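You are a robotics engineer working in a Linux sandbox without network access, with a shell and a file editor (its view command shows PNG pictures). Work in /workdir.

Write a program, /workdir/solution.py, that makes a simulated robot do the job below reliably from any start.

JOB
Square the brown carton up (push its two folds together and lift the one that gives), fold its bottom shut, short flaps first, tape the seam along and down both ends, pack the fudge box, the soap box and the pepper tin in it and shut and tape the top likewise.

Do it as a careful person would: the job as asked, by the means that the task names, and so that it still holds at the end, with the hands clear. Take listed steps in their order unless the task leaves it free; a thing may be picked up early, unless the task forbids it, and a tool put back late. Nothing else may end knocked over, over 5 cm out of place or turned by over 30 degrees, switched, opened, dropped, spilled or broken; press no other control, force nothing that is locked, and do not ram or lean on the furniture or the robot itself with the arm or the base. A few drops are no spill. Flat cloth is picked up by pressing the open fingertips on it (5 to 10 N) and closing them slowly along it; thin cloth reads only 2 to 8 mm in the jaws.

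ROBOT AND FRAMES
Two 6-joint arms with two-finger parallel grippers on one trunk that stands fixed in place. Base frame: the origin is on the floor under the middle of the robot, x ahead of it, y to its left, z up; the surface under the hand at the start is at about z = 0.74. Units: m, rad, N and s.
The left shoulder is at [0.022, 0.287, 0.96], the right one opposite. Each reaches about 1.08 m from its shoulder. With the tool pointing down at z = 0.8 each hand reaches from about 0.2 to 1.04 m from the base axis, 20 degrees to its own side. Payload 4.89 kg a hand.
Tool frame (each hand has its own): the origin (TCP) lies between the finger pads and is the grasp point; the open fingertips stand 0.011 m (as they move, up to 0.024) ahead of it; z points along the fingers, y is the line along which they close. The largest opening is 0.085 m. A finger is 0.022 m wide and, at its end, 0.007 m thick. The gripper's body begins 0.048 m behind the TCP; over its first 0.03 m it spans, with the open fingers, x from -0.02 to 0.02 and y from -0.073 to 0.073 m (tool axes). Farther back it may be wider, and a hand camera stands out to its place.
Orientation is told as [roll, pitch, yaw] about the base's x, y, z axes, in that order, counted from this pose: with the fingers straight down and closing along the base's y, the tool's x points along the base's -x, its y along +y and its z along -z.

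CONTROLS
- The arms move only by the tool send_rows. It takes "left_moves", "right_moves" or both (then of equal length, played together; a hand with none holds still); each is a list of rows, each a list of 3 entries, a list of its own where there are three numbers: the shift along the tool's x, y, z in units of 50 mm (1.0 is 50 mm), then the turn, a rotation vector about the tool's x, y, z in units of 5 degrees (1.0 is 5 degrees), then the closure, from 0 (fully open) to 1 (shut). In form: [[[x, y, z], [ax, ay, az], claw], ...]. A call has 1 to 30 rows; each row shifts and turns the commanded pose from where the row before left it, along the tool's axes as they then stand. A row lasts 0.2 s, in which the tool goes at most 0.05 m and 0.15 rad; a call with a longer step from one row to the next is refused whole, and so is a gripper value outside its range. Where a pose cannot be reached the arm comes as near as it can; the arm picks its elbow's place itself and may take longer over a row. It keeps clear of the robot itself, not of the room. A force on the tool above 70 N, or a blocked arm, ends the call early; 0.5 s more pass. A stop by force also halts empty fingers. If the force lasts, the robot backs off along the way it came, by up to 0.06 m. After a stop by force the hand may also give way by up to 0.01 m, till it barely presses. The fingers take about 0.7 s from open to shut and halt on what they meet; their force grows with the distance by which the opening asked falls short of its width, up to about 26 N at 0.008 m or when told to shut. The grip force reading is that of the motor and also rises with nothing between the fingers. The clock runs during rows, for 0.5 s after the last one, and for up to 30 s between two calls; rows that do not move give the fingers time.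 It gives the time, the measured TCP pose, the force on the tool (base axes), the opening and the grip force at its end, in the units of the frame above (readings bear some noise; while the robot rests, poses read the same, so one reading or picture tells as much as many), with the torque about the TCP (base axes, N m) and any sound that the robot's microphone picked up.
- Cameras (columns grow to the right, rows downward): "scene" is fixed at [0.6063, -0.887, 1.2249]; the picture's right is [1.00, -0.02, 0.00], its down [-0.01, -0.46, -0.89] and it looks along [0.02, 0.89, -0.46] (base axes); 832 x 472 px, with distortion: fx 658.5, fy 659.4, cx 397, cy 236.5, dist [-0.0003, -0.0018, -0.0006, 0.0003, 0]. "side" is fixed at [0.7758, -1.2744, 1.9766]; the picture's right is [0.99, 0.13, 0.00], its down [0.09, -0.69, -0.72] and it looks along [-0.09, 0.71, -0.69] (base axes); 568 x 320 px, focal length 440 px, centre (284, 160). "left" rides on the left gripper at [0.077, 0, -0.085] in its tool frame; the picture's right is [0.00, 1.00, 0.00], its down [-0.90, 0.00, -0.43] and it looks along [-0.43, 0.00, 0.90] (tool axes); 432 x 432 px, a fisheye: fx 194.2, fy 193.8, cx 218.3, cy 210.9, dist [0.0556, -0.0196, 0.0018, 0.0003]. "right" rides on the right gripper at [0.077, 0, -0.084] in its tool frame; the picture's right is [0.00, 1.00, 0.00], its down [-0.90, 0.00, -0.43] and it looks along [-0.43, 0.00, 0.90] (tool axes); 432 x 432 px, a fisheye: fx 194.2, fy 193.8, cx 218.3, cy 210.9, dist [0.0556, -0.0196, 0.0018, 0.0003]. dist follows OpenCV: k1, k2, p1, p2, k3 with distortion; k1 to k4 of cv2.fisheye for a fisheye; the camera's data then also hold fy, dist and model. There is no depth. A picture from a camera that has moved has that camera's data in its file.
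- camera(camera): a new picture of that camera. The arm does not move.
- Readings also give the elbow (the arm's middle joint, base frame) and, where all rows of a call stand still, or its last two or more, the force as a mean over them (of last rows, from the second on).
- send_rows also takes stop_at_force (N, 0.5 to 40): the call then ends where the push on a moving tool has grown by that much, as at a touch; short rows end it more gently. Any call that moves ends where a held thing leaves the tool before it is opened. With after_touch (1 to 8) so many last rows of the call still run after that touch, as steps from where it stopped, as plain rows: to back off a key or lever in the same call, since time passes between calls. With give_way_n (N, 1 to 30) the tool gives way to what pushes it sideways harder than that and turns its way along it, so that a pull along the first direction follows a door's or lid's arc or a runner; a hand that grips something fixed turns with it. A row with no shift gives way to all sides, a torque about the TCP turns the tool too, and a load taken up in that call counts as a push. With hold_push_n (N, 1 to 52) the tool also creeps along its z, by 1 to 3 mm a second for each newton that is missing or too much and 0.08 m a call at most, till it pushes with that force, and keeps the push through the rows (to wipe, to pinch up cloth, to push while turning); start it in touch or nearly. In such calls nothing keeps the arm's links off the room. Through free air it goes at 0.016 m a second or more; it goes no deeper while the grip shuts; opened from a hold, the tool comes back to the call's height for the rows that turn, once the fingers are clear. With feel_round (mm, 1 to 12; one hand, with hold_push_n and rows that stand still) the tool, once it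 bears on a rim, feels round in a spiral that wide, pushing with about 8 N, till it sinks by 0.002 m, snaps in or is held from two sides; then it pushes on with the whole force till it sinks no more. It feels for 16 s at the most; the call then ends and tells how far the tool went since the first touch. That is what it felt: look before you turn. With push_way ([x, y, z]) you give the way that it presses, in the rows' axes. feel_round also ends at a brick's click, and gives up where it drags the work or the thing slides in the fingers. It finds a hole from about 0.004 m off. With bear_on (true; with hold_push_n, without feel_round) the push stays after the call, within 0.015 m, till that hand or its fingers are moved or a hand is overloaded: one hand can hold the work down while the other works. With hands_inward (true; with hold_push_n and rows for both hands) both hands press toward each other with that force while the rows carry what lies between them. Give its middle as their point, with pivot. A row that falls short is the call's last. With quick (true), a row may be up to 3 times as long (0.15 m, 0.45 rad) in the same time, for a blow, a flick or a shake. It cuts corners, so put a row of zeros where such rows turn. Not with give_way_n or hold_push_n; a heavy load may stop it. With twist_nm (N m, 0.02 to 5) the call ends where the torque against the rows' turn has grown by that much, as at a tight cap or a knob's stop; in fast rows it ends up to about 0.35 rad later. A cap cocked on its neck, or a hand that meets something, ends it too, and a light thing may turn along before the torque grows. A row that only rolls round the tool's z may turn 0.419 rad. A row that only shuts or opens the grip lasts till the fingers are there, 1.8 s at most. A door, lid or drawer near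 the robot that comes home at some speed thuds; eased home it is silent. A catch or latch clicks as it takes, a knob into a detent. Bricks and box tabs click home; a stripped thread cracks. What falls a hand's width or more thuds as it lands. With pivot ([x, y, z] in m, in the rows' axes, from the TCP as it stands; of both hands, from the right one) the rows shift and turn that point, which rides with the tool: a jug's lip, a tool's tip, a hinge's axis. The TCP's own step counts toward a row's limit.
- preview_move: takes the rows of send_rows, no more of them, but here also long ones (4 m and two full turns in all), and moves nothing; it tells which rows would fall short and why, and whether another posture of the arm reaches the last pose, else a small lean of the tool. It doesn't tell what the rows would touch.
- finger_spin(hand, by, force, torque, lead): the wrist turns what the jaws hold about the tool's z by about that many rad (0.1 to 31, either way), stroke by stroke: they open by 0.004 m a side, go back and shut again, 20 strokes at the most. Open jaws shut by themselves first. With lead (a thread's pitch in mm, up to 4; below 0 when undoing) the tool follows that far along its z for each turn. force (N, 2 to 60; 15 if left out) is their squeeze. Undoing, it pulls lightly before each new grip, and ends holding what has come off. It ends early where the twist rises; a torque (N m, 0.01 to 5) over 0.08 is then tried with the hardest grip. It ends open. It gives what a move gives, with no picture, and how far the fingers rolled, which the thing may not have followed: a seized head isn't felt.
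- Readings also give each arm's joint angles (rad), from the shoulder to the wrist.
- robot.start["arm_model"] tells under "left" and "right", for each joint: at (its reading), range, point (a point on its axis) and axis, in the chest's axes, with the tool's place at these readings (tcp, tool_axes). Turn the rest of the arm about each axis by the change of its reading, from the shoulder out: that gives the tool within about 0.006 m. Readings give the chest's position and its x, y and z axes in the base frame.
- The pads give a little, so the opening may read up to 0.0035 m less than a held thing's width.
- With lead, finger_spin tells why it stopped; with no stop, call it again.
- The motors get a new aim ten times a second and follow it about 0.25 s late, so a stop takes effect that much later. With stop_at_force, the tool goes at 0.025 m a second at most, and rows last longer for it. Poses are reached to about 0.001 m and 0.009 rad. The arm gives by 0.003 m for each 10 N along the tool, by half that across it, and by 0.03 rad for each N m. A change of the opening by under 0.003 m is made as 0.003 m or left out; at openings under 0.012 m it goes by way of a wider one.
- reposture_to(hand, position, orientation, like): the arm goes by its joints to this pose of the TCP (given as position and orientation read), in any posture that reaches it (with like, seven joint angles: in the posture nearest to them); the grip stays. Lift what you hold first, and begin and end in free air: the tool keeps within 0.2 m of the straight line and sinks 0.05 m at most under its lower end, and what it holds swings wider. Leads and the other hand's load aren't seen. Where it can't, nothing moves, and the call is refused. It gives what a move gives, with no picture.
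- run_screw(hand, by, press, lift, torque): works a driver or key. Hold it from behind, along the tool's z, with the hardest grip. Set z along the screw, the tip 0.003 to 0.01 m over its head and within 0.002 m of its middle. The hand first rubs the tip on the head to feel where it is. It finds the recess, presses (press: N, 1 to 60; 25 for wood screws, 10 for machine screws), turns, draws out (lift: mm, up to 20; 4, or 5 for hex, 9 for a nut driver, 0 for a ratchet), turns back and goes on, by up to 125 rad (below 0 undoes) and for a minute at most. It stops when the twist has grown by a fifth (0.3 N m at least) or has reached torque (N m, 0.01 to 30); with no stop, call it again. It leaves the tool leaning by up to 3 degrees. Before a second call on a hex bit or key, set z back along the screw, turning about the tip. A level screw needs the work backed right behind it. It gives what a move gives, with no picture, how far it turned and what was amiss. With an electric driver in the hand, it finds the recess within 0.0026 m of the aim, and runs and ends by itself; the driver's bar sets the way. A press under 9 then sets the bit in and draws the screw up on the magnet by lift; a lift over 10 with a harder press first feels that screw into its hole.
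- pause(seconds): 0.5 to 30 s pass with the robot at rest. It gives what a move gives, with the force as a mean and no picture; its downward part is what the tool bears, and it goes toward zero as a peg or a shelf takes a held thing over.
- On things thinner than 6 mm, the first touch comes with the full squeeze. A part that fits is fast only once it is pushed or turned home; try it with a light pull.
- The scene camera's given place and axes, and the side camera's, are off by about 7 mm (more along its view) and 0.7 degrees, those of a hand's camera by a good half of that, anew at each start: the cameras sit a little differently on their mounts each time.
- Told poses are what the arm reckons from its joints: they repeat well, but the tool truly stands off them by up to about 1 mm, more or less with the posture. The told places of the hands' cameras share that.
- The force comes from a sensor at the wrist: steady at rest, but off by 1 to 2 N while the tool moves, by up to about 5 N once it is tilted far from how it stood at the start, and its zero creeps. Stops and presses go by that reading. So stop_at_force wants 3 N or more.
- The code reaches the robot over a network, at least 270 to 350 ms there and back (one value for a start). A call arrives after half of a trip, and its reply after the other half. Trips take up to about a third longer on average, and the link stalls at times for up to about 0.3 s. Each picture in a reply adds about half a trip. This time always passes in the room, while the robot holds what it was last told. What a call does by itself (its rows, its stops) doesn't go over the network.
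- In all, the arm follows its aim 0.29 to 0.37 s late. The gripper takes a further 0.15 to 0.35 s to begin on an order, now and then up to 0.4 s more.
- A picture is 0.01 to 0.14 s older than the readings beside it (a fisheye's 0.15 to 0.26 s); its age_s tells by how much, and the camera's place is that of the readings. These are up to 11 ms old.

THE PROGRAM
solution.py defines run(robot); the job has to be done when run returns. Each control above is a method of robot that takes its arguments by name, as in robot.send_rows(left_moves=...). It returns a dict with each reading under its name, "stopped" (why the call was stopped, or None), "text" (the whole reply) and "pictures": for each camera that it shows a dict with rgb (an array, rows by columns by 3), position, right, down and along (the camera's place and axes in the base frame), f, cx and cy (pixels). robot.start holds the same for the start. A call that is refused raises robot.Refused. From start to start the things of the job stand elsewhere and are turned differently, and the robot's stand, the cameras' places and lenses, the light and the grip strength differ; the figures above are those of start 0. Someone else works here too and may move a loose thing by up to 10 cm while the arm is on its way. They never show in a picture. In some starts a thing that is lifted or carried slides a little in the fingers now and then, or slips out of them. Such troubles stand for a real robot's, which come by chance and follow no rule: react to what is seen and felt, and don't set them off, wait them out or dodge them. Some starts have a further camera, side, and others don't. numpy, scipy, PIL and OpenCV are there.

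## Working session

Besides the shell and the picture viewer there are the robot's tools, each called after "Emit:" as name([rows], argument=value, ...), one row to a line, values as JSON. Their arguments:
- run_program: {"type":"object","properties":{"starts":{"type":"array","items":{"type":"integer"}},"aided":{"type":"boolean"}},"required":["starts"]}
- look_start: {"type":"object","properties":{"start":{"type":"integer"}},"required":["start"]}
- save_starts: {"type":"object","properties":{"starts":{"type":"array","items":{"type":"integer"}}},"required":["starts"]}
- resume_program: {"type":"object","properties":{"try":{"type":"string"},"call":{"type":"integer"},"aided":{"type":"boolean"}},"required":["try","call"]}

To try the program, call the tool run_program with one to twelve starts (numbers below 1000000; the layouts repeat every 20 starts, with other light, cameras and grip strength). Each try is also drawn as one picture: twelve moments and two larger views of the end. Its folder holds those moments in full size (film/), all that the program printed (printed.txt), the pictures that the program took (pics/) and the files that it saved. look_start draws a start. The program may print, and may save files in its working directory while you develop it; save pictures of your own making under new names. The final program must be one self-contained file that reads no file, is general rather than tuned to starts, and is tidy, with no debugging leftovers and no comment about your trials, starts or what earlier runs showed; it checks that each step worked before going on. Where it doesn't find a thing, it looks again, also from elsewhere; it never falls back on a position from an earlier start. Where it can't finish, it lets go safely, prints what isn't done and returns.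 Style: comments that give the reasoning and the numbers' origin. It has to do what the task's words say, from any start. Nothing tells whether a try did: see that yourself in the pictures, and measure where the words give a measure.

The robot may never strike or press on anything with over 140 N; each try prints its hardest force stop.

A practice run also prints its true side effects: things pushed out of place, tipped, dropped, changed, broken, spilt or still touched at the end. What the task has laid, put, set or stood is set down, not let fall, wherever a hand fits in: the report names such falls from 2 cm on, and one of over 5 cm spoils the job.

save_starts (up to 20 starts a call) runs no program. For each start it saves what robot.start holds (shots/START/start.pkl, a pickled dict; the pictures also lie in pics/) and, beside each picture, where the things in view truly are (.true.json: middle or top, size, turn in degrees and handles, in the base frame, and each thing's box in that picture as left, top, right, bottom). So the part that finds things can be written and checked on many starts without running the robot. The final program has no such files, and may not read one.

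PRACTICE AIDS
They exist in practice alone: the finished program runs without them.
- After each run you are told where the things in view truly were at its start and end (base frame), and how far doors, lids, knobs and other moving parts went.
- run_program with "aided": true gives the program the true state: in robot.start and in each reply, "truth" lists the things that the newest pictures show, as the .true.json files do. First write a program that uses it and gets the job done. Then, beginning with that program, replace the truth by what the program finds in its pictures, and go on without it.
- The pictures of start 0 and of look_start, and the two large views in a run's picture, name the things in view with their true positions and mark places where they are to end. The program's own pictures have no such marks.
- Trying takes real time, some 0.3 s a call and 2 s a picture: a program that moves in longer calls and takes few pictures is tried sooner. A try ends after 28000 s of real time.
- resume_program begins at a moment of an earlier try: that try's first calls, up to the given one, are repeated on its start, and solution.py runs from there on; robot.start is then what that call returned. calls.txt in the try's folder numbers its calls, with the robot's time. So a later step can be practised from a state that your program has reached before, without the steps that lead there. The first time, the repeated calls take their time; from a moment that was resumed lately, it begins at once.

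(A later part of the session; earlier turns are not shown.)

```bash
cd /workdir && cat src/c_vision.py src/d_things.py
```

```text
# -------------------------------------------------------------------- vision
# Things are found by laying a wire model over the hand cameras' pictures: first a
# search over all places that the thing may have, then a fit to the edges.

PADS = np.array([Z, EX, EY])    # from the tool's axes to ones in which the finger pads lie level


class View:
    """A hand camera's picture, made ready for measuring."""

    def __init__(self, picture, mount=np.zeros(6), wood=None):
        self.picture, self.wood = picture, wood
        self.remount(mount)
        rgb = np.asarray(picture['rgb'], np.float32)
        # Logarithms make a contrast the same in light and shade and under any colour cast.
        self.sharp, self.soft = (np.log(cv2.GaussianBlur(rgb, (0, 0), s) + 8) for s in (0.7, 1.5))
        rows, columns = np.indices(rgb.shape[:2])
        # The black gripper fills the picture from the fingertips down; the lens ends at 1.1 rad.
        bright = np.exp(self.sharp.max(-1))
        black = (bright < 0.3 * np.percentile(bright, 95)) & (rows > picture['cy'] - 10)
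        black = cv2.morphologyEx(black.astype(np.uint8), cv2.MORPH_OPEN, np.ones((7, 7)))
        clear = cv2.dilate(black, np.ones((9, 9))) == 0
        clear &= np.hypot(columns - picture['cx'], rows - picture['cy']) < 1.12 * picture['f']
        self.clear = cv2.erode(clear.astype(np.float32), np.ones((5, 5)), borderValue=0)

    def remount(self, mount):
        """Corrects the told camera by a shift and a turn in its own axes."""
        told = np.array([self.picture[k] for k in ('right', 'down', 'along')], float)
        self.eye = self.picture['position'] + mount[:3] @ told
        self.axes = turn(mount[3:]).T @ told

    def in_hand(self, pose):
        """The same picture in the pads' axes, where a slip in the fingers is a place like any other."""
        view = copy.copy(self)
        view.eye = PADS @ pose[1].T @ (self.eye - pose[0]) + TABLE * Z
        view.axes = self.axes @ pose[1] @ PADS.T
        return view

    def pixels(self, points):
        p = self.picture
        x, y, z = np.moveaxis((points - self.eye) @ self.axes.T, -1, 0)
        r = np.hypot(x, y) + 1e-9
        angle = np.arctan2(r, z)
        scale = angle * np.polyval([*p['dist'][3::-1], 1], np.minimum(angle * angle, 2)) / r
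        return np.stack([p['cx'] + p['f'] * scale * x, p['cy'] + p['fy'] * scale * y], -1)

    def tints(self, points):
        """Red and blue against green at some points, and whether each point is in sight."""
        pixels = self.pixels(points)
        colour = sample(self.soft, pixels)
        return colour[..., [0, 2]] - colour[..., [1]], sample(self.clear, pixels) > 0.5


def sample(image, pixels):
    flat = np.asarray(pixels, np.float32).reshape(1, -1, 2)
    # cv2.remap takes under 32768 points in a row.
    parts = [cv2.remap(image, flat[:, i:i + 32000], None, cv2.INTER_LINEAR)[0]
             for i in range(0, flat.shape[1], 32000)]
    return np.concatenate(parts).reshape(pixels.shape[:-1] + image.shape[2:])


def ring(corners):
    return list(zip(corners, np.roll(corners, -1, 0)))


def rectangle(length, width, height, x=0.0, y=0.0):
    return np.array([[x + a * length / 2, y + b * width / 2, height]
                     for a, b in ((-1, -1), (1, -1), (1, 1), (-1, 1))])


def circle(radius, height, x=0.0, y=0.0):
    a = np.arange(16) * np.pi / 8
    return np.c_[x + radius * np.cos(a), y + radius * np.sin(a), np.full(16, height)]


class Shape:
    """Edges and lines cut into short pieces, and the faces that may hide them."""

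    def __init__(self, edges, lines=(), faces=(), piece=0.025, faint=0.1):
        self.faint = faint
        middles, halves, kinds = [], [], []
        for is_line, group in enumerate((edges, lines)):
            for a, b in group:
                a, b = np.array(a, float), np.array(b, float)
                n = max(1, round(norm(b - a) / piece))
                middles += [a + (b - a) * (k + 0.5) / n for k in range(n)]
                halves += [(b - a) / (2 * n)] * n
                kinds += [is_line] * n
        self.middles, self.halves, self.is_line = np.array(middles), np.array(halves), np.array(kinds, bool)
        self.faces = [np.array(f, float) for f in faces]

    def in_hand(self, grip):
        """The shape in the pads' axes; grip is the tool's pose in the shape's own."""
        shape, frame = copy.copy(self), grip[1] @ PADS.T
        shape.middles, shape.halves = (self.middles - grip[0]) @ frame, self.halves @ frame
        shape.faces = [(face - grip[0]) @ frame for face in self.faces]
        return shape

    def seen_from(self, eye):
        """Which pieces an eye (in the shape's axes) sees; a face does not hide its own rim."""
        rays = self.middles - eye
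        seen = norm(np.cross(unit(rays), unit(self.halves))) > 0.25
        for a, b, _, d in self.faces:
            normal = np.cross(b - a, d - a)
            t = ((a - eye) @ normal) / (rays @ normal + 1e-12)
            hit = eye + t[:, None] * rays - a
            within = [np.abs(hit @ e / (e @ e) - 0.5) < 0.5 for e in (b - a, d - a)]
            seen &= ~(within[0] & within[1] & (t > 0) & ((1 - t) * norm(rays) > 0.006))
        return seen

    def lay(self, view, places, seen):
        """Middle, half length and normal of the pieces in a picture, for one or many places."""
        places = np.asarray(places)[..., None, :]
        a, b = (view.pixels(to_base(places, (self.middles + s * self.halves)[seen])) for s in (-0.7, 0.7))
        along = (b - a) / 2
        return (a + b) / 2, along, along[..., ::-1] * [1, -1] / (norm(along)[..., None] + 1e-6)


def strength(left, middle, right, is_line, faint):
    """From 0 to 1: how well three colours across a piece make an edge, or a dark or light line."""
    step = norm(left - right) / np.sqrt(3)
    a, b = (left - middle).mean(-1), (right - middle).mean(-1)
    contrast = np.where(is_line, 2 * np.minimum(abs(a), abs(b)) * (a * b > 0), step) ** 2
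    return contrast / (contrast + faint ** 2)


def rough_scores(shape, views, places):
    """How well the shape lies on edges at each place, with about 3 pixels of play."""
    total, count = np.zeros(len(places)), np.zeros(len(places))
    for view in views:
        seen = shape.seen_from(to_own(np.mean(places, 0), view.eye))
        for i in range(0, len(places), 4000):
            middle, along, normal = shape.lay(view, places[i:i + 4000], seen)
            colours = [sum(sample(view.soft, middle + s * along + k * normal) for s in (-1, 1)) / 2
                       for k in (-3, 0, 3)]
            clear = sample(view.clear, middle)
            total[i:i + 4000] += (clear * strength(*colours, shape.is_line[seen], shape.faint)).sum(1)
            count[i:i + 4000] += clear.sum(1)
    # Twenty pieces of a poor score are added, so that a place half out of sight cannot win.
    return (total + 20 * 0.2) / (count + 20)


def edge_marks(shape, view, place, play):
    """For each piece in sight: the best edge within play pixels across it, and its strength."""
    seen = shape.seen_from(to_own(place, view.eye))
    seen[seen] = sample(view.clear, shape.lay(view, place, seen)[0]) > 0.5 if seen.any() else []
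    if not seen.any():
        return seen, np.zeros((0, 2)), np.zeros((0, 2)), np.zeros(0)
    middle, along, normal = shape.lay(view, place, seen)
    offsets = span(play + 2, 0.25)
    points = middle[:, None] + offsets[:, None] * normal[:, None]
    colour = np.mean([sample(view.sharp, points + s * along[:, None]) for s in (-1, -0.5, 0, 0.5, 1)], 0)
    # The colours are compared 2 pixels to either side of a line, 1.25 of an edge.
    line = shape.is_line[seen][:, None, None]
    before, after = np.where(line, colour[:, :-16], colour[:, 3:-13]), np.where(line, colour[:, 16:], colour[:, 13:-3])
    score = strength(before, colour[:, 8:-8], after, line[..., 0], shape.faint)
    # Of the peaks, a fair one close by is preferred to a stronger one farther off.
    offsets, score = offsets[9:-9], score[:, 1:-1] * (score[:, 1:-1] >= np.maximum(score[:, :-2], score[:, 2:]))
    best = np.argmax(score * np.exp(-0.5 * (offsets / play) ** 2), 1)
    return seen, middle + offsets[best][:, None] * normal, normal, score[np.arange(len(best)), best]


def fit(shape, views, place):
    """Pulls the shape onto the nearest edges. Gives the place, its score and the pieces in sight."""
    place = np.array(place, float)
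    for play in (5, 3, 2):
        marks = [(view, *edge_marks(shape, view, place, play)) for view in views]

        def misses(p):
            off = [((shape.lay(view, p, seen)[0] - mark) * normal).sum(1) for view, seen, mark, normal, _ in marks]
            return np.concatenate(off)

        weight, start = np.concatenate([m[4] for m in marks]), place
        # The weak pull towards the start holds what the edges leave free, as a tin's yaw.
        place = least_squares(lambda p: np.r_[misses(p) * weight, (p - start) * [30, 30, 5]], place,
                              loss='cauchy', f_scale=play / 4, x_scale=[0.001, 0.001, 0.01], max_nfev=8).x
    hits = weight * np.exp(-0.5 * misses(place) ** 2)
    return place, (hits.sum() + 5 * 0.2) / (len(hits) + 5), len(hits)


def search(shape, views, places, bonus=0.0, tries=6):
    """The best fit, started from the few best places that lie apart."""
    scores = rough_scores(shape, views, places) + bonus
    extra = np.broadcast_to(bonus, scores.shape)
    found = []
    for _ in range(min(tries, len(places))):
        i = np.argmax(scores)
        place, score, count = fit(shape, views, places[i])
        found.append((score + extra[i], place, score, count))
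        scores[(norm(places[:, :2] - places[i, :2]) < 0.015) & (np.abs(places[:, 2] - places[i, 2]) < 0.1)] = -9
    return max(found, key=lambda f: f[0])[1:]


# Colours are judged against the table's wood, which takes out the camera's cast.
COLOURS = {'brown': lambda r, b: (np.abs(r) < 0.15) & (np.abs(b) < 0.12),
           'red': lambda r, b: (r > 0.25) & (b > -0.1),
           'orange': lambda r, b: (r > 0.08) & (b < -0.2),
           'blue': lambda r, b: b - r > 0.58,
           'pale': lambda r, b: (b > 0.1) & (r < 0) & (b - r < 0.7)}


def share(colour, views, places, points):
    """The share of a thing's points that have a colour, for each place that it may have."""
    points = to_base(np.asarray(places)[..., None, :], points)
    hits = count = 0
    for view in views:
        tint, clear = view.tints(points)
        hits = hits + (COLOURS[colour](*np.moveaxis(tint - view.wood, -1, 0)) & clear)
        count = count + clear
    return np.where(count > 0, hits / np.maximum(count, 1), 0.2).mean(-1)       # 0.2 where none sees it


def around(place, reach, swing, step=0.007, turn_step=0.05):
    return place + grid(span(reach, step), span(reach, step), span(swing, turn_step))


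def calibrate(views):
    """How one hand's camera truly sits, from its pictures at different turns of the wrist.

    The pictures are drawn as maps of one level plane. A corner has to lie at the same
    place in all of them, but for the parallax of its own height.
    """
    level, cell, cells = TABLE + 0.02, 0.0015, 560
    origin = np.r_[views[-1].eye[:2] - cells * cell / 2, level]

    def points(uv):
        return origin + np.concatenate([uv * cell, 0 * uv[..., :1]], -1)

    maps = []
    for view in views:
        pixels = view.pixels(points(np.indices((cells, cells)).T))
        grey = sample(view.sharp, pixels).mean(-1)
        grey = np.clip(128 + 150 * (grey - cv2.GaussianBlur(grey, (0, 0), 8)), 0, 255).astype(np.uint8)
        maps.append((grey, cv2.erode((sample(view.clear, pixels) > 0.9).astype(np.uint8), np.ones((19, 19)))))
    pairs = []
    for (i, (a, clear_a)), (j, (b, clear_b)) in itertools.combinations(enumerate(maps), 2):
        here = cv2.goodFeaturesToTrack(a, 250, 0.02, 9, mask=clear_a & clear_b, blockSize=7)
        if here is None:
            continue
        there = cv2.calcOpticalFlowPyrLK(a, b, here, None, winSize=(17, 17), maxLevel=3)[0]
        back, found, unlike = cv2.calcOpticalFlowPyrLK(b, a, there, None, winSize=(17, 17), maxLevel=3)
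        good = ((norm(back - here) < 0.4) & (found > 0) & (unlike < 12))[:, 0]
        rays = [(points(uv[good, 0]) - views[k].eye) @ views[k].axes.T for k, uv in ((i, here), (j, there))]
        pairs.append((views[i], views[j], *rays))

    def misses(mount):
        for view in views:
            view.remount(mount)
        out = []
        for a, b, rays_a, rays_b in pairs:
            ra, rb = (r / -r[:, 2:] for r in (rays_a @ a.axes, rays_b @ b.axes))
            miss = (a.eye + ra * (a.eye[2] - level) - b.eye - rb * (b.eye[2] - level))[:, :2]
            miss *= (a.picture['position'][2] - level) / (a.eye[2] - level)     # or lower would seem better
            # A corner may lie 0.03 m off the plane; tracking is good to about 0.7 mm.
            parallax = 0.03 * (ra - rb)[:, :2]
            way = unit(parallax + 1e-9)
            out += [(miss * way).sum(1) / np.hypot(0.0007, norm(parallax)),
                    (miss[:, 0] * way[:, 1] - miss[:, 1] * way[:, 0]) / 0.0007]
        return np.concatenate(out)

    spread = np.array([0.004] * 3 + [0.008] * 3)       # of the mounts, as told
    mount = np.zeros(6)
    for scale in (10, 5, 2, 1, 1):
        trust = 1 / np.hypot(1, misses(mount) / scale)
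        mount = least_squares(lambda m: np.r_[trust * misses(m), 2 * m / spread], mount, x_scale=spread).x
    return mount, int((np.abs(misses(mount)) < 1.5).sum()), len(misses(mount))


# ---------------------------------------------------------------- the things
# Sizes are measured in the pictures and by touch. A thing's x axis is its long one.

def block(length, width, height, foot):
    top, bottom = rectangle(length, width, foot + height), rectangle(length, width, foot)
    sides = [[a, b, d, c] for (a, b), (c, d) in zip(ring(top), ring(bottom))]
    return Shape(ring(top) * 2 + ring(bottom) + list(zip(top, bottom)), faces=[top] + sides, piece=0.02)


# The least score at which a thing counts as found. Right fits score 0.45 to 0.7.
SURE, SURE_FLAT = 0.4, 0.35

# The table's place is its near left corner: x along the near edge, y towards the wall.
TABLE_RIM = Shape([([0, 0, 0], [0.92, 0, 0]), ([0, 0, 0], [0, 0.42, 0]),
                   ([0.925, 0, 0], [0.925, 0.3, 0])], piece=0.04)

# The flat carton's place is its middle. Its upper layer rises from the left fold to the slots,
# 0.17 m along. Brown card on a wooden top makes faint edges.
def along_flat(y):
    corners = [(-0.2045, y, 0.0075), (-0.035, y, 0.0135), (0.2045, y, 0.0135)]
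    return list(zip(corners, corners[1:]))


FLAT = Shape(along_flat(0.135) + along_flat(-0.135)
             + [([x, -0.135, z], [x, 0.135, z]) for x, z in ((-0.2045, 0.0075), (0.2045, 0.0135))],
             [([-0.035, s * 0.055, 0.013], [-0.035, s * 0.134, 0.013]) for s in (-1, 1)] * 2
             + along_flat(0.049) + along_flat(-0.049), faint=0.05)

# The tape gun lies on its side, x from the handle to the nose.
GUN = Shape(ring(rectangle(0.125, 0.019, 0.044, -0.0865, -0.0165)) * 2 + ring(circle(0.037, 0.054, 0.038, 0.01))
            + ring(circle(0.053, 0.053, 0.038, 0.01)) + ring(circle(0.012, 0.054, 0.1415, -0.0495)[::2]))
GUN_RED = np.vstack([grid(np.arange(-0.14, -0.03, 0.015), [-0.0165], [0.044]), circle(0.025, 0.054, 0.038, 0.01)[::2]])

BOARD = 0.009       # the thickness of the board that the goods stand on
GOODS = {'pepper tin': ('red', (0.055, 0.055, 0.039)), 'soap box': ('blue', (0.085, 0.054, 0.034)),
         'fudge box': ('pale', (0.12, 0.055, 0.036))}


def find_table(views):
    places = grid(np.arange(0.05, 0.5, 0.012), np.arange(-0.2, 0.5, 0.012), rad(np.arange(-105, 11, 2)))
    # The top is brighter than its dark rim and the floor beside it.
    near, left = np.arange(0.03, 0.9, 0.1), np.arange(0.03, 0.4, 0.06)
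    sides = [np.vstack([grid(near, [d], [0]), grid([d], left, [0]), grid([0.925 - d], left[:3], [0])])
             for d in (0.015, -0.025)]
    brighter = 0
    for view in views:
        inner, outer = (view.pixels(to_base(places[:, None], points)) for points in sides)
        step = sample(view.soft, inner)[..., 0] - sample(view.soft, outer)[..., 0]
        brighter += ((step > 0.2) * sample(view.clear, inner)).mean(1) / len(views)
    likely = np.argsort(-brighter)[:3000]
    return search(TABLE_RIM, views, places[likely], brighter[likely], tries=10)


def wood_tint(views, table):
    tints = [view.tints(to_base(table, grid(np.arange(0.3, 0.7, 0.01), np.arange(0.02, 0.3, 0.01), [0])))
             for view in views]
    return np.median(np.vstack([tint[clear] for tint, clear in tints]), 0)


def free_depth(views, table):
    """How far from its near edge the middle of the table is free of the leaflet behind."""
    depths = np.arange(0.22, 0.5, 0.005)
    first = []
    for x in (0.4, 0.47, 0.54, 0.61):
        pale = share('pale', views, [moved(table, x, y) for y in depths], grid(span(0.03, 0.01), [0, 0.01], [0]))
        first.append(depths[np.argmax(np.r_[pale[:-1] > 0.6, True])])
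    return min(first)


def find_flat(views, places):
    brown = share('brown', views, places, grid(span(0.18, 0.09), span(0.11, 0.11), [0.008]))
    likely = brown > brown.max() - 0.15
    return search(FLAT, views, places[likely], 0.3 * brown[likely])


def find_gun(views, spots):
    """spots are places where its red hub may be."""
    spots = spots[np.argsort(-share('red', views, spots, circle(0.025, 0.054)[::2]))[:150]]
    places = np.array([moved((x, y, yaw), -0.038, -0.01) for x, y, _ in spots for yaw in span(np.pi, 0.06)])
    red = share('red', views, places, GUN_RED)
    likely = np.argsort(-red)[:800]
    return search(GUN, views, places[likely], 0.5 * red[likely])


def goods_shape(name, foot):
    size = GOODS[name][1]
    if name == 'pepper tin':
        return Shape(ring(circle(size[0] / 2, foot + size[2])))
    return block(*size, foot)


def lid_shape(name):
    """From close by: the top and the line that is printed 4 mm inside its rim."""
    length, width, height = GOODS[name][1]
    rim, line = (circle(width / 2 - inset, height) if name == 'pepper tin'
                 else rectangle(length - 2 * inset, width - 2 * inset, height) for inset in (0, 0.0043))
    return Shape(ring(rim), ring(line), piece=0.012)


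def find_goods(name, views, spots, foot=BOARD):
    """spots are places where its middle may be."""
    colour, (length, width, height) = GOODS[name]
    # Glare whitens a top in some views, so the colour only narrows the search.
    like = share(colour, views, spots, np.vstack([circle(r, foot + height)[::2] for r in (0.01, 0.021)]))
    likely = like >= 0.6 * like.max()
    yaws = [0] if name == 'pepper tin' else np.arange(0, np.pi, 0.09)
    places = np.array([(x, y, yaw) for x, y, _ in spots[likely] for yaw in yaws])
    place, score, count = search(goods_shape(name, foot), views, places, 0.3 * np.repeat(like[likely], len(yaws)))
    return place, score * (like.max() > 0.25), count


def find_board(views, goods):
    middle = np.median([place[:2] for place in goods.values()], 0)
    places = around(np.r_[middle, goods['fudge box'][2]], 0.06, 0.5, 0.008, 0.06)
    pale = share('pale', views, places, grid([-0.07, 0.07], span(0.15, 0.05), [BOARD]))
    return search(Shape(ring(rectangle(0.16, 0.33, BOARD))), views, places, 0.5 * pale, tries=3)


# The squared carton's place is the middle of its walls. Half sizes, over the 3.5 mm card:
HALF_LENGTH, HALF_WIDTH, HALF_HEIGHT = 0.1235, 0.0885, 0.0525
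FLAP = 0.0855
# For each pair of flaps: how far its hinges are from the middle, sideways and upwards.
SHORT_HINGE, LONG_HINGE = (0.1218, 0.0465), (0.0868, 0.0505)
# The flaps' angles in degrees (short ones, long ones) at one end of the carton.
OPEN, SHORTS_IN, AJAR, SHUT = (0, 0), (90, 0), (90, 52), (90, 90)


class State(collections.namedtuple('State', 'upper lower lying')):
    """The flaps at the carton's two ends. When it lies, its upper end faces -y."""

    @property
    def level(self):
        """The height of its middle."""
        return HALF_WIDTH if self.lying else {OPEN: LONG_HINGE[1] + FLAP, SHUT: HALF_HEIGHT + 0.001}[self.lower]

    @property
    def top(self):
        return self.level + (HALF_WIDTH if self.lying else LONG_HINGE[1] + FLAP * np.cos(rad(self.upper[1])))

    def turned(self):
        """After a quarter turn that brings its near side to the top."""
        return State(self.upper, self.lower, False) if self.lying else State(self.lower, self.upper, True)


def carton_shape(state, skew=0.0):
    """With skew (degrees), the short walls of a lying carton lean to -x."""
    faces, edges = [], []
    for out, along, half, across, (aside, height), which in ((EX, EY, HALF_LENGTH, HALF_WIDTH, SHORT_HINGE, 0),
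                                                             (EY, EX, HALF_WIDTH, HALF_LENGTH, LONG_HINGE, 1)):
        for s in (-1, 1):
            wall = [s * half * out + a * across * along + b * height * Z
                    for a, b in ((-1, -1), (1, -1), (1, 1), (-1, 1))]
            faces.append(wall)
            edges += [wall[1:3], wall[::3]] * which
            for up, end in ((1, state.upper), (-1, state.lower)):
                reach = FLAP * lean(-s * out, end[which]) * [1, 1, up]
                a, b = (s * aside * out + t * (across - 0.004) * along + up * height * Z for t in (-1, 1))
                faces.append([a, b, b + reach, a + reach])
                edges += [(a + reach, b + reach)] * (end != SHUT) + [(a, b)] * (end[which] > 0)
                edges += [(a, a + reach), (b, b + reach)] * which * (end != SHUT)
    frame = np.array([EX, lean(-EX, skew), -EY] if state.lying else [EX, EY, Z])
    middle = state.level * np.cos(rad(skew)) * Z
    return Shape(np.array(edges) @ frame + middle, faces=np.array(faces) @ frame + middle, piece=0.03)


def find_carton(state, views, near, reach):
    return search(carton_shape(state), views, around(near, reach, min(0.6, 3 * reach), 0.008, 0.06))


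def find_skew(views, near):
    """The place of the carton just squared up, its skew in degrees and the score."""
    def at(skew):
        shape = carton_shape(State(OPEN, OPEN, True), skew)
        place, score, _ = search(shape, views, around(near, 0.04, 0.12, 0.008, 0.06), tries=2)
        return place, skew, score

    return max(map(at, [*range(-40, -10, 5), *range(-10, 9, 2)]), key=lambda found: found[2])


def taped_shares(views, place, level):
    """How much of the seam, and of 45 mm down each end, is more orange than the card to both sides."""
    seam = grid(span(0.112, 0.008), [0], [level + HALF_HEIGHT])
    legs = [grid([s * HALF_LENGTH], [0], level + HALF_HEIGHT - np.arange(0.01, 0.046, 0.005)) for s in (-1, 1)]
    for points, normal in zip([seam] + legs, (Z, -EX, EX)):
        view = max(views, key=lambda view: unit(to_own(place, view.eye) - points.mean(0)) @ normal)
        tint = view.tints(to_base(place, points[:, None] + np.outer([-0.05, 0.05, -0.006, 0.006], EY)))[0]
        orange = tint[..., 0] - tint[..., 1]
        yield (orange[:, 2:].min(1) - orange[:, :2].mean(1) > 0.12).mean()
```

```bash
cd /workdir && cat src/z_debug.py
```

```text
# ---- development only
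import time as _time, traceback as _tb, inspect as _inspect, pickle as _pickle, builtins as _b
np.set_printoptions(precision=3, suppress=True, linewidth=250)
_log = open('log.txt', 'w', buffering=1); _T = {}; _J = [None]; _seen = []
def _where():
    return '<'.join(f.function for f in _inspect.stack(0)[2:] if 'self' in f.frame.f_locals and isinstance(f.frame.f_locals['self'], Job) and f.function[0] not in '_<' and f.function not in ('f', 'attempt', 'shut_and_tape', 'home_in', 'approach_carton', 'close_bottom', 'stand_upright', 'find'))[:40]
def log(*a): _b.print('%4.0f' % _J[0].arms.reply['clock'], _J[0].robot.n, *a, file=_log)
def print(*a): log('PRINT', *a); _b.print(*a)
def _angles():
    return ' '.join(sorted(''.join(w[0] for w in k.split()[2:]).replace('b', 'B', k.split()[2] == 'back') + '%.0f' % v['now'] for k, v in _T.items() if 'now' in v and abs(v['now']) > 1.9 and abs(v['now'] - 90) > 1.9))
def _true(name, job):
    try:
        if name == 'carton':
            a, b = (np.array(_T['brown carton %s wall' % s]['centre']) for s in ('left', 'right'))
            return np.r_[(a + b)[:2] / 2, np.arctan2(*(b - a)[1::-1])]
        t = _T[{'flat': 'brown carton', 'gun': 'red tape gun'}.get(name, name)]
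        p = np.r_[t['centre'][:2], rad(t['yaw'])]
        return moved(p, 0.085) if name == 'flat' else p
    except KeyError: return np.full(3, np.nan)
def _err(p, t, period=np.pi):
    e = np.r_[to_own(t, spot(p))[:2] * 1e3, deg(wrap(p[2] - t[2], period))]
    return '-' if np.isnan(e[0]) else '[%.0f %.0f %.1f]' % tuple(e)
class _Robot:
    def __init__(s, r): s.r = r; s.start = r.start; s.Refused = r.Refused; s.n = 0; s.note(r.start)
    def note(s, reply):
        for t in reply.get('truth', []): _T[t['name']] = t
    def __getattr__(s, name):
        def call(**k):
            s.n += 1; reply = getattr(s.r, name)(**k); s.note(reply)
            odd = [l[:130] for l in reply['text'].split('\n') if name != 'camera' and l and not l.startswith(('clock', 'left_', 'right_', 'stops so far', 'hardest press', 'chest', 'left joints', 'right joints')) and l.replace('heard:', '').replace('rip', '').strip(' ,;')]
            odd = [o if 'as much as was asked' not in o and 'push on' not in o else 'touch' for o in odd]
            if odd: log('  !', _where(), odd)
            return reply
        return call
_search, _calibrate, _fit, _skew, _taped, _fc, _slip = search, calibrate, fit, find_skew, taped_shares, find_carton, Job.check_slip
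_last = [None]
def _rec(name, near, found, extra=None):
    j = _J[0]; _seen.append((j.robot.n, name, _where(), near, found, _true(name, j), *j.state, j.mounts, j.wood, extra)); _pickle.dump(_seen, open('seen.pkl', 'wb'))
def search(*a, **k):
    _last[0] = r = _search(*a, **k); return r
def fit(*a, **k):
    _last[0] = r = _fit(*a, **k); return r
def calibrate(v):
    r = _calibrate(v); log('mount', (r[0] * 1e3).round(1), r[1:]); return r
def find_skew(v, near):
    r = _skew(v, near); log('skew', r[1], '%.2f' % r[2], 'moved', _err(r[0], near), 'err', _err(r[0], _true('carton', 0)), _angles()); _rec('carton', near, r[0]); return r
def taped_shares(v, place, level):
    r = list(_taped(v, place, level)); log('taped', np.round(r, 2)); _rec('taped', place, place); return r
def find_carton(state, v, near, reach):
    r = _fc(state, v, near, reach); log(_where(), 'carton %.2f/%d' % r[1:], *(['moved', _err(r[0], near), 'err', _err(r[0], _true('carton', 0)), _angles()] if state == _J[0].state else ['(old)']))
    if state == _J[0].state: _rec('carton', near, r[0])
    return r
def _check_slip(self, hand, shape, grip, view=None):
    try: _slip(self, hand, shape, grip, view)
    finally:
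        n = self.load if hand == 'left' else 'red tape gun'; t = ''
        if n in _T:
            p, r = self.arms.pose(hand); c = np.array([0, 0, GOODS[n][1][2] / 2 if hand == 'left' else GUN_MID])
            t = 'true dz dx', ((r.T @ (_T[n]['centre'] - p) - grip[1].T @ (c - grip[0])) * 1e3)[[2, 0, 1]].round(0)
        log(_where(), 'slip %.2f/%d' % _last[0][1:], (_last[0][0] * [1e3, 1e3, 57.3]).round(1), *t); _rec('slip ' + n, _last[0][0], _last[0][0], self.arms.pose(hand))
Job.check_slip = _check_slip
_fg = find_goods; _best = []
def find_goods(*a, **k):
    r = _fg(*a, **k); _best.append(r[1]); return r
def _wrap_find(fn, name):
    def f(self, *a, **k):
        _best.clear(); r = fn(self, *a, **k); n = a[0] if name == 'goods' else name
        log(_where(), n, np.round(_best, 2) if _best else '%.2f/%d' % _last[0][1:], r[1], self.feet.get(n, ''), 'moved', _err(r[0], a[-2]), 'err', _err(r[0], _true(n, self))); _rec(n, a[-2], r[0], self.feet.get(n))
        return r
    return f
for _n in ('flat', 'gun', 'goods'): setattr(Job, 'find_' + _n, _wrap_find(getattr(Job, 'find_' + _n), _n))
_mr = Job.move_roller
def _logged_roller(self, *way, **k):
    _mr(self, *way, **k); F = np.array([*axes(self.carton), Z])
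    p, r = self.arms.pose('right'); s = self.slips['right']; p, r = p + r @ [s[1], 0, s[0]], r @ turn(s[2] * EY)
    roller = to_own(self.carton, p + r @ GUN_GRIP[1].T @ (ROLLER - GUN_GRIP[0])) - self.state.level * Z
    log('   roll', '%.0f %.0f n%d' % (way[-1][0] * 1e3, way[-1][1] * 1e3, way[-1][2]), 'at', (roller * 1e3).round(0), 'F', (F @ self.arms.force('right') + 5.7 * Z).round(1), 'FL', (F @ self.arms.force('left')).round(0), self.arms.reply['text'].count('rip'))
Job.move_roller = _logged_roller
def _step(name):
    fn = getattr(Job, name)
    def f(self, *a, **k):
        if name != 'put_gun_back' or 'right' in self.slips: log('>>', name, *[x for x in a if isinstance(x, str)])
        _pickle.dump({k: (v.__dict__ if k == 'room' and v else tuple(v) if k == 'state' else v) for k, v in self.__dict__.items() if k not in ('robot', 'arms')} | {'aim': self.arms.aim, 'closure': self.arms.closure}, open('state_%d.pkl' % self.robot.n, 'wb'))
        r = fn(self, *a, **k)
        if name == 'survey':
            log('  survey', *[_err(p, _true(n, self)) for n, p in (('flat', self.flat), ('gun', self.room.gun), *self.room.goods.items())], np.round(_best, 2), 'depth %.2f' % self.room.depth)
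        return r
    f.__name__ = name; setattr(Job, name, f)
for _n in ('survey', 'square_up', 'turn_over', 'move_carton', 'fold_short_flaps', 'fold_long_flaps', 'tape', 'take_gun', 'put_gun_back', 'pack'): _step(_n)
def run(robot):
    job = _J[0] = Job(_Robot(robot))
    try:
        if RESUME:
            st = _pickle.load(open(RESUME[0], 'rb')); job.arms.aim, job.arms.closure = st.pop('aim'), st.pop('closure')
            room = Room(None); room.__dict__ = st.pop('room'); job.__dict__.update(st, room=room); job.state = State(*job.state); job.robot.n = int(RESUME[0].split('_')[-1][:-4])
            exec(RESUME[1], globals(), {'self': job, 'S': [s for _, s in job.stages()]})
        else:
            for _, stage in job.stages(): stage()
        log('DONE'); _b.print('DONE')
    except Exception as e:
        log('FAILED', repr(e), '' if isinstance(e, Trouble) else _tb.format_exc()[-900:]); _b.print('FAILED', repr(e))
```

```bash
cd /workdir && cut -c1-170 runs/025_start13/log.txt | head -150
```

```text
   0 0 >> survey
  21 15 mount [ 2.5  2.9  1.9 -4.1  3.4  3.8] (71, 78)
  21 15 mount [ 4.7  0.8  2.9 -6.2 -0.9 -2.5] (170, 218)
  21 15   survey [-1 -2 0.6] [-1 3 0.8] [1 -2 45.1] [-0 -1 -0.8] [15 55 -0.4] [0.73 0.69 0.67] depth 0.45
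  21 15 >> square_up
  30 19 slide_flat<square_up flat 0.44/157 True  moved [-1 2 -1.0] err [-2 0 -0.4]
  35 23 square_up flat 0.54/72 True  moved [-0 0 0.3] err [-2 0 -0.1]
  43 27   ! square_up ['touch']
  90 43 skew 2 0.67 moved [1 -0 0.3] err [1 -0 0.4] 
  90 43 >> turn_over
  96 47 find_carton<carry<turn_over carton 0.58/36 moved [-0 -1 -0.6] err [1 -1 -0.2] 
 120 55   ! release_carton<carry<turn_over ['touch']
 132 61 expect<turn_over carton 0.34/96 (old)
 132 61 expect<turn_over carton 0.67/149 moved [-0 1 -0.2] err [-1 0 -0.7] 
 132 61 >> fold_short_flaps
 139 65 find_carton<fold_short_flaps carton 0.57/53 moved [-1 -0 0.5] err [-2 0 -0.2] 
 170 75 expect<fold_short_flaps carton 0.57/148 (old)
 170 75 expect<fold_short_flaps carton 0.66/153 moved [-8 -0 -0.1] err [-1 0 -0.7] lbf86 rbf97
 170 75 >> fold_long_flaps
 177 79 find_carton<fold_long_flaps carton 0.61/67 moved [-3 1 -0.2] err [-3 1 -0.9] lbf86 rbf97
 205 89 expect<fold_long_flaps carton 0.43/147 (old)
 205 89 expect<fold_long_flaps carton 0.60/147 moved [2 8 0.0] err [-1 3 1.8] Bbf52 fbf52 lbf88 rbf97
 205 89 >> tape
 211 92 find_carton<tape carton 0.62/55 moved [-0 -1 -0.2] err [-1 3 1.6] Bbf52 fbf52 lbf88 rbf97
 223 99 >> take_gun
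 232 102 spy_gun<take_gun<tape gun 0.66/58 True  moved [0 -5 -0.1] err [-1 -2 0.7]
 238 106 take_gun<tape gun 0.77/46 True  moved [-2 1 -0.3] err [-3 -1 0.4]
 248 112 tape carton 0.53/14 (old)
 261 115    roll 180 -12 n-10 at [179.  -0. -11.] F [ 1.2 -1.8  0. ] FL [ 0.  0. 16.] 0
 262 117 check_gun<tape slip 0.63/40 [ 4.7 -0.6  1.3] true dz dx [ 2.  1. -0.]
 265 118    roll 143 -12 n-10 at [143.  -1. -11.] F [ 1.4 -1.5  0.2] FL [ 1.  0. 16.] 0
 266 120 check_gun<land<lay_tape<tape slip 0.65/40 [ 4.9 -0.2  1.2] true dz dx [2. 1. 0.]
 268 121    roll 134 -10 n-10 at [137.  -1.  -9.] F [ 3.8 -1.4  0. ] FL [ 0.  0. 16.] 0
 269 122    roll 131 -10 n-10 at [136.  -0. -10.] F [ 6.3 -1.4  0.2] FL [-0.  0. 16.] 0
 271 123    roll 129 8 n-10 at [136.   0.   7.] F [ 6.3 -1.3 -1.6] FL [-0.  0. 16.] 1
 273 124    roll 127 28 n-10 at [136.  -0.  27.] F [ 7.6 -1.5 -0.9] FL [ 0.  0. 17.] 1
 275 125    roll 127 45 n-10 at [135.  -0.  44.] F [ 8.1 -1.4 -1.4] FL [-1.  0. 16.] 1
 279 126    roll 116 72 n-10 at [115.   0.  74.] F [ 1.6 -1.2  0.2] FL [ 0. -0. 16.] 0
 280 127    roll 116 72 n-10 at [115.   0.  74.] F [ 1.2 -1.7  0.1] FL [ 0.  1. 16.] 0
 281 129 check_gun<land<lay_tape<tape slip 0.68/40 [ 4.6 -0.5  1.4] true dz dx [ 2.  1. -0.]
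 283 130    roll 119 69 n-10 at [118.  -0.  71.] F [ 1.1 -1.5  0.8] FL [ 0.  0. 16.] 0
 284 131    roll 119 67 n-10 at [117.   0.  69.] F [ 0.7 -1.4  0.2] FL [ 0.  0. 16.] 0
 286 132    roll 119 65 n-10 at [117.  -0.  68.] F [ 1.  -1.2  0.3] FL [ 0.  0. 16.] 0
 287 133    roll 119 63 n-10 at [118.   0.  65.] F [ 1.  -1.6 -0.1] FL [ 0.  0. 16.] 0
 288 134    roll 119 61 n-10 at [117.   0.  65.] F [ 1.  -1.6  2.4] FL [ 0.  0. 16.] 0
 289 135    roll 119 60 n-10 at [116.  -0.  64.] F [ 1.1 -1.5  4.3] FL [ 0.  0. 16.] 1
 290 136    roll 119 59 n-10 at [116.  -1.  64.] F [ 1.5 -1.6  6.2] FL [ 1.  0. 16.] 0
 292 137    roll 103 59 n-10 at [101.  -1.  64.] F [ 2.2 -1.4  6.4] FL [ 1.  1. 16.] 1
 294 138    roll 83 58 n-10 at [81. -2. 64.] F [ 2.4 -1.3  9.4] FL [ 1.  0. 16.] 1
 296 139    roll 63 59 n-10 at [60. -2. 64.] F [ 2.3 -1.4  7.4] FL [ 1.  1. 16.] 1
 302 142    roll 63 59 n-10 at [59. -2. 64.] F [ 1.9 -1.3  7.4] FL [-0.  0. -0.] 0
 304 143    roll 43 58 n-10 at [40. -2. 64.] F [ 2.2 -0.8  8.1] FL [-0.  1. -0.] 1
 307 144    roll 18 59 n-10 at [15. -1. 63.] F [ 2.7 -1.7  8.6] FL [-0.  0. -0.] 1
 310 145    roll -8 59 n-3 at [-9. -1. 64.] F [ 2.4 -1.9  8.5] FL [0. 0. 0.] 1
 314 146    roll -35 60 n8 at [-35.  -2.  64.] F [ 2.1 -0.8  7.9] FL [-0.  0.  0.] 1
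 318 147    roll -62 60 n21 at [-60.  -1.  64.] F [ 2.1 -1.5  7.2] FL [0. 1. 0.] 2
 322 148    roll -89 58 n35 at [-87.  -2.  64.] F [ 1.3 -2.8  7.8] FL [-0.  0.  0.] 1
 325 149    roll -108 56 n47 at [-104.   -2.   64.] F [ 1.  -2.1  8.1] FL [-0.  0.  0.] 1
 328 150    roll -121 55 n54 at [-117.   -2.   63.] F [ 1.7 -2.1  8. ] FL [-0.  1. -0.] 0
 340 157    roll -143 44 n58 at [-144.   -2.   46.] F [ 1.1 -2.2 -0.2] FL [-2.  0. 17.] 0
 342 158    roll -143 42 n58 at [-144.   -2.   43.] F [ 0.8 -2.5 -0.5] FL [-2. -0. 17.] 0
 343 160 check_gun<land<lay_tape<tape slip 0.54/40 [ 8.  -3.2  3. ] true dz dx [ 2.  1. -1.]
 345 161    roll -137 46 n58 at [-138.   -2.   47.] F [ 0.9 -2.3 -1.2] FL [-2. -0. 17.] 0
 346 162    roll -134 46 n58 at [-135.   -2.   47.] F [ 0.7 -1.9 -0.7] FL [-2. -0. 17.] 0
 348 163    roll -131 46 n58 at [-133.   -2.   46.] F [-1.8 -2.6 -0.7] FL [-2. -0. 17.] 0
 349 164    roll -129 46 n58 at [-133.   -1.   45.] F [-3.9 -2.4 -0.5] FL [-2. -0. 17.] 1
 351 165    roll -128 29 n58 at [-133.   -1.   28.] F [-4.5 -2.6  0.3] FL [-1. -1. 17.] 1
 353 166    roll -128 9 n58 at [-132.   -2.    8.] F [-4.4 -2.6 -0.1] FL [-2. -0. 17.] 1
 355 167    roll -127 -8 n58 at [-132.   -2.   -9.] F [-4.8 -2.5  0.2] FL [-1. -0. 17.] 0
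 357 168    roll -126 -8 n50 at [-131.   -2.  -11.] F [-4.7 -2.  -1. ] FL [-1. -0. 17.] 0
 358 169    roll -124 -8 n47 at [-130.   -1.  -10.] F [-4.6 -2.4 -1. ] FL [-1. -0. 17.] 0
 358 170   ! move_roller<roll<lay_tape<tape ['heard: snap']
 360 170    roll -123 -9 n44 at [-129.   -3.  -10.] F [-4.7 -2.8 -1.2] FL [-0. -0. 17.] 0
 362 171    roll -154 -9 n44 at [-153.   -2.   -6.] F [ 1.8 -2.3 -0.7] FL [-0. -1. 17.] 0
 374 174    roll 190 100 n-10 at [189.  -0. 101.] F [ 1.  -1.9 -0.3] FL [ 0.  0. -0.] 0
 376 175 >> put_gun_back
 388 179 check_gun<put_gun_back<return_gun<tape slip 0.73/46 [ 1.4 -2.1  0.9] true dz dx [ 2.  2. -1.]
 392 182 check_gun<put_gun_back<return_gun<tape slip 0.74/46 [ 2.1 -2.2  1.2] true dz dx [ 3.  2. -0.]
 394 184   ! put_gun_back<return_gun<tape ['touch']
 406 190 spy_gun<return_gun<tape gun 0.65/58 True  moved [0 1 -0.2] err [-2 0 0.5]
 416 195 tape carton 0.66/101 moved [3 1 1.0] err [-1 -1 -0.4] Btf2 rbf97
 416 195 taped [1. 1. 1.]
 416 195 >> turn_over
 416 195 >> move_carton
 425 199 find_carton<carry<move_carton<turn_over carton 0.51/28 moved [-2 1 0.1] err [-3 -1 -0.4] Btf2 rbf97
 440 206   ! release_carton<carry<move_carton<turn_ov ['touch']
 450 212 expect<move_carton<turn_over carton 0.63/92 moved [-0 -1 0.2] err [0 -1 -0.3] rbf97
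 450 212 expect<move_carton<turn_over carton 0.63/92 moved [-0 -1 0.2] err [0 -1 -0.3] rbf97
 456 216 find_carton<carry<turn_over carton 0.49/34 moved [-1 1 -0.8] err [-1 -0 -1.1] rbf97
 476 223   ! release_carton<carry<turn_over ['touch']
 488 229 expect<turn_over carton 0.47/90 (old)
 488 229 expect<turn_over carton 0.66/97 moved [-2 1 -0.3] err [-3 -1 -0.2] rbf95
 488 229 >> turn_over
 494 233 find_carton<carry<turn_over carton 0.61/27 moved [3 0 0.7] err [-0 -0 0.5] rbf95
 517 241   ! release_carton<carry<turn_over ['touch']
 528 247 expect<turn_over carton 0.42/101 (old)
 528 247 expect<turn_over carton 0.60/141 moved [-1 -0 0.7] err [-3 -1 0.4] rbf93
 528 247 >> pack fudge box
 535 251 pick<pack fudge box [0.65 0.58 0.   0.  ] True 0.009 moved [14 55 -0.1] err [1 -0 -0.5]
 539 254 pick<pack fudge box [0.5  0.52] True 0.009 moved [11 -54 -0.3] err [-9 54 -0.8]
 543 257 pick<pack fudge box [0.66 0.59] True 0.009 moved [-11 54 0.6] err [0 -1 -0.3]
 547 260 pick<pack fudge box [0.47 0.52] True 0 moved [-1 -56 -0.0] err [1 55 -0.3]
 551 263 pick<pack fudge box [0.64 0.56 0.   0.  ] True 0.009 moved [0 56 0.0] err [1 -0 -0.3]
 551 263 PRINT pack, try 1: the fudge box is not found
 560 266 >> pack fudge box
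 564 270 pick<pack fudge box [0.55 0.51] True 0.009 moved [10 -54 0.1] err [-9 54 -0.2]
 568 273 pick<pack fudge box [0.64 0.57] True 0.009 moved [-10 54 -0.2] err [0 -0 -0.4]
 572 276 pick<pack fudge box [0.52 0.53] True 0.009 moved [10 -54 -0.3] err [-9 54 -0.7]
 576 279 pick<pack fudge box [0.64 0.63] True 0.009 moved [-10 54 0.4] err [1 -1 -0.3]
 580 282 pick<pack fudge box [0.49 0.55] True 0 moved [-1 -56 0.0] err [1 56 -0.2]
 580 282 PRINT pack, try 2: the fudge box is not found
 587 285 >> pack fudge box
 592 289 pick<pack fudge box [0.66 0.63 0.   0.  ] True 0 moved [-3 58 -0.3] err [4 -2 -0.6]
 596 292 pick<pack fudge box [0.51 0.51] True 0 moved [17 -58 1.0] err [-12 56 0.4]
 600 295 pick<pack fudge box [0.64 0.61] True 0 moved [-17 58 -0.7] err [5 -3 -0.3]
 604 298 pick<pack fudge box [0.5  0.54] True 0 moved [15 -58 0.7] err [-9 56 0.4]
 608 301 pick<pack fudge box [0.65 0.53] True 0.009 moved [-9 56 -0.7] err [0 -1 -0.3]
 608 301 PRINT pack, try 3: the fudge box is not found
 615 304 >> pack fudge box
 619 308 pick<pack fudge box [0.49 0.53] True 0.009 moved [10 -54 -0.3] err [-9 54 -0.6]
 623 311 pick<pack fudge box [0.65 0.58] True 0.009 moved [-10 54 0.3] err [0 -1 -0.3]
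 627 314 pick<pack fudge box [0.5  0.53] True 0.009 moved [13 -54 -0.4] err [-12 54 -0.7]
 631 317 pick<pack fudge box [0.65 0.56] True 0.009 moved [-13 54 0.6] err [0 -0 -0.1]
 635 320 pick<pack fudge box [0.54 0.53] True 0.009 moved [13 -54 -0.4] err [-12 54 -0.5]
 635 320 PRINT pack, try 4: the fudge box is not found
 642 323 >> pack fudge box
 647 327 pick<pack fudge box [0.66 0.64] True 0.009 moved [-13 54 0.3] err [0 -1 -0.3]
 651 330 pick<pack fudge box [0.54 0.51] True 0.009 moved [12 -55 -0.2] err [-12 54 -0.5]
 655 333 pick<pack fudge box [0.65 0.57] True 0.009 moved [-13 54 0.3] err [0 -1 -0.2]
 659 336 pick<pack fudge box [0.53 0.52] True 0.009 moved [13 -54 -0.2] err [-12 54 -0.5]
 663 339 pick<pack fudge box [0.66 0.57] True 0.009 moved [-12 54 0.1] err [-0 -1 -0.4]
 663 339 PRINT pack, try 5: the fudge box is not found
 670 342 >> pack fudge box
 674 346 pick<pack fudge box [0.5  0.53] True 0.009 moved [4 -54 -0.7] err [-4 54 -1.0]
 678 349 pick<pack fudge box [0.64 0.63] True 0.009 moved [-5 54 0.8] err [0 -0 -0.2]
 682 352 pick<pack fudge box [0.52 0.51] True 0.009 moved [10 -54 -0.3] err [-9 54 -0.5]
 686 355 pick<pack fudge box [0.67 0.58] True 0.009 moved [-10 54 0.3] err [0 -0 -0.3]
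 690 358 pick<pack fudge box [0.53 0.51] True 0.009 moved [12 -54 -0.2] err [-12 54 -0.5]
 690 358 PRINT pack, try 6: the fudge box is not found
 697 361 FAILED Trouble('the fudge box is not found') 
```

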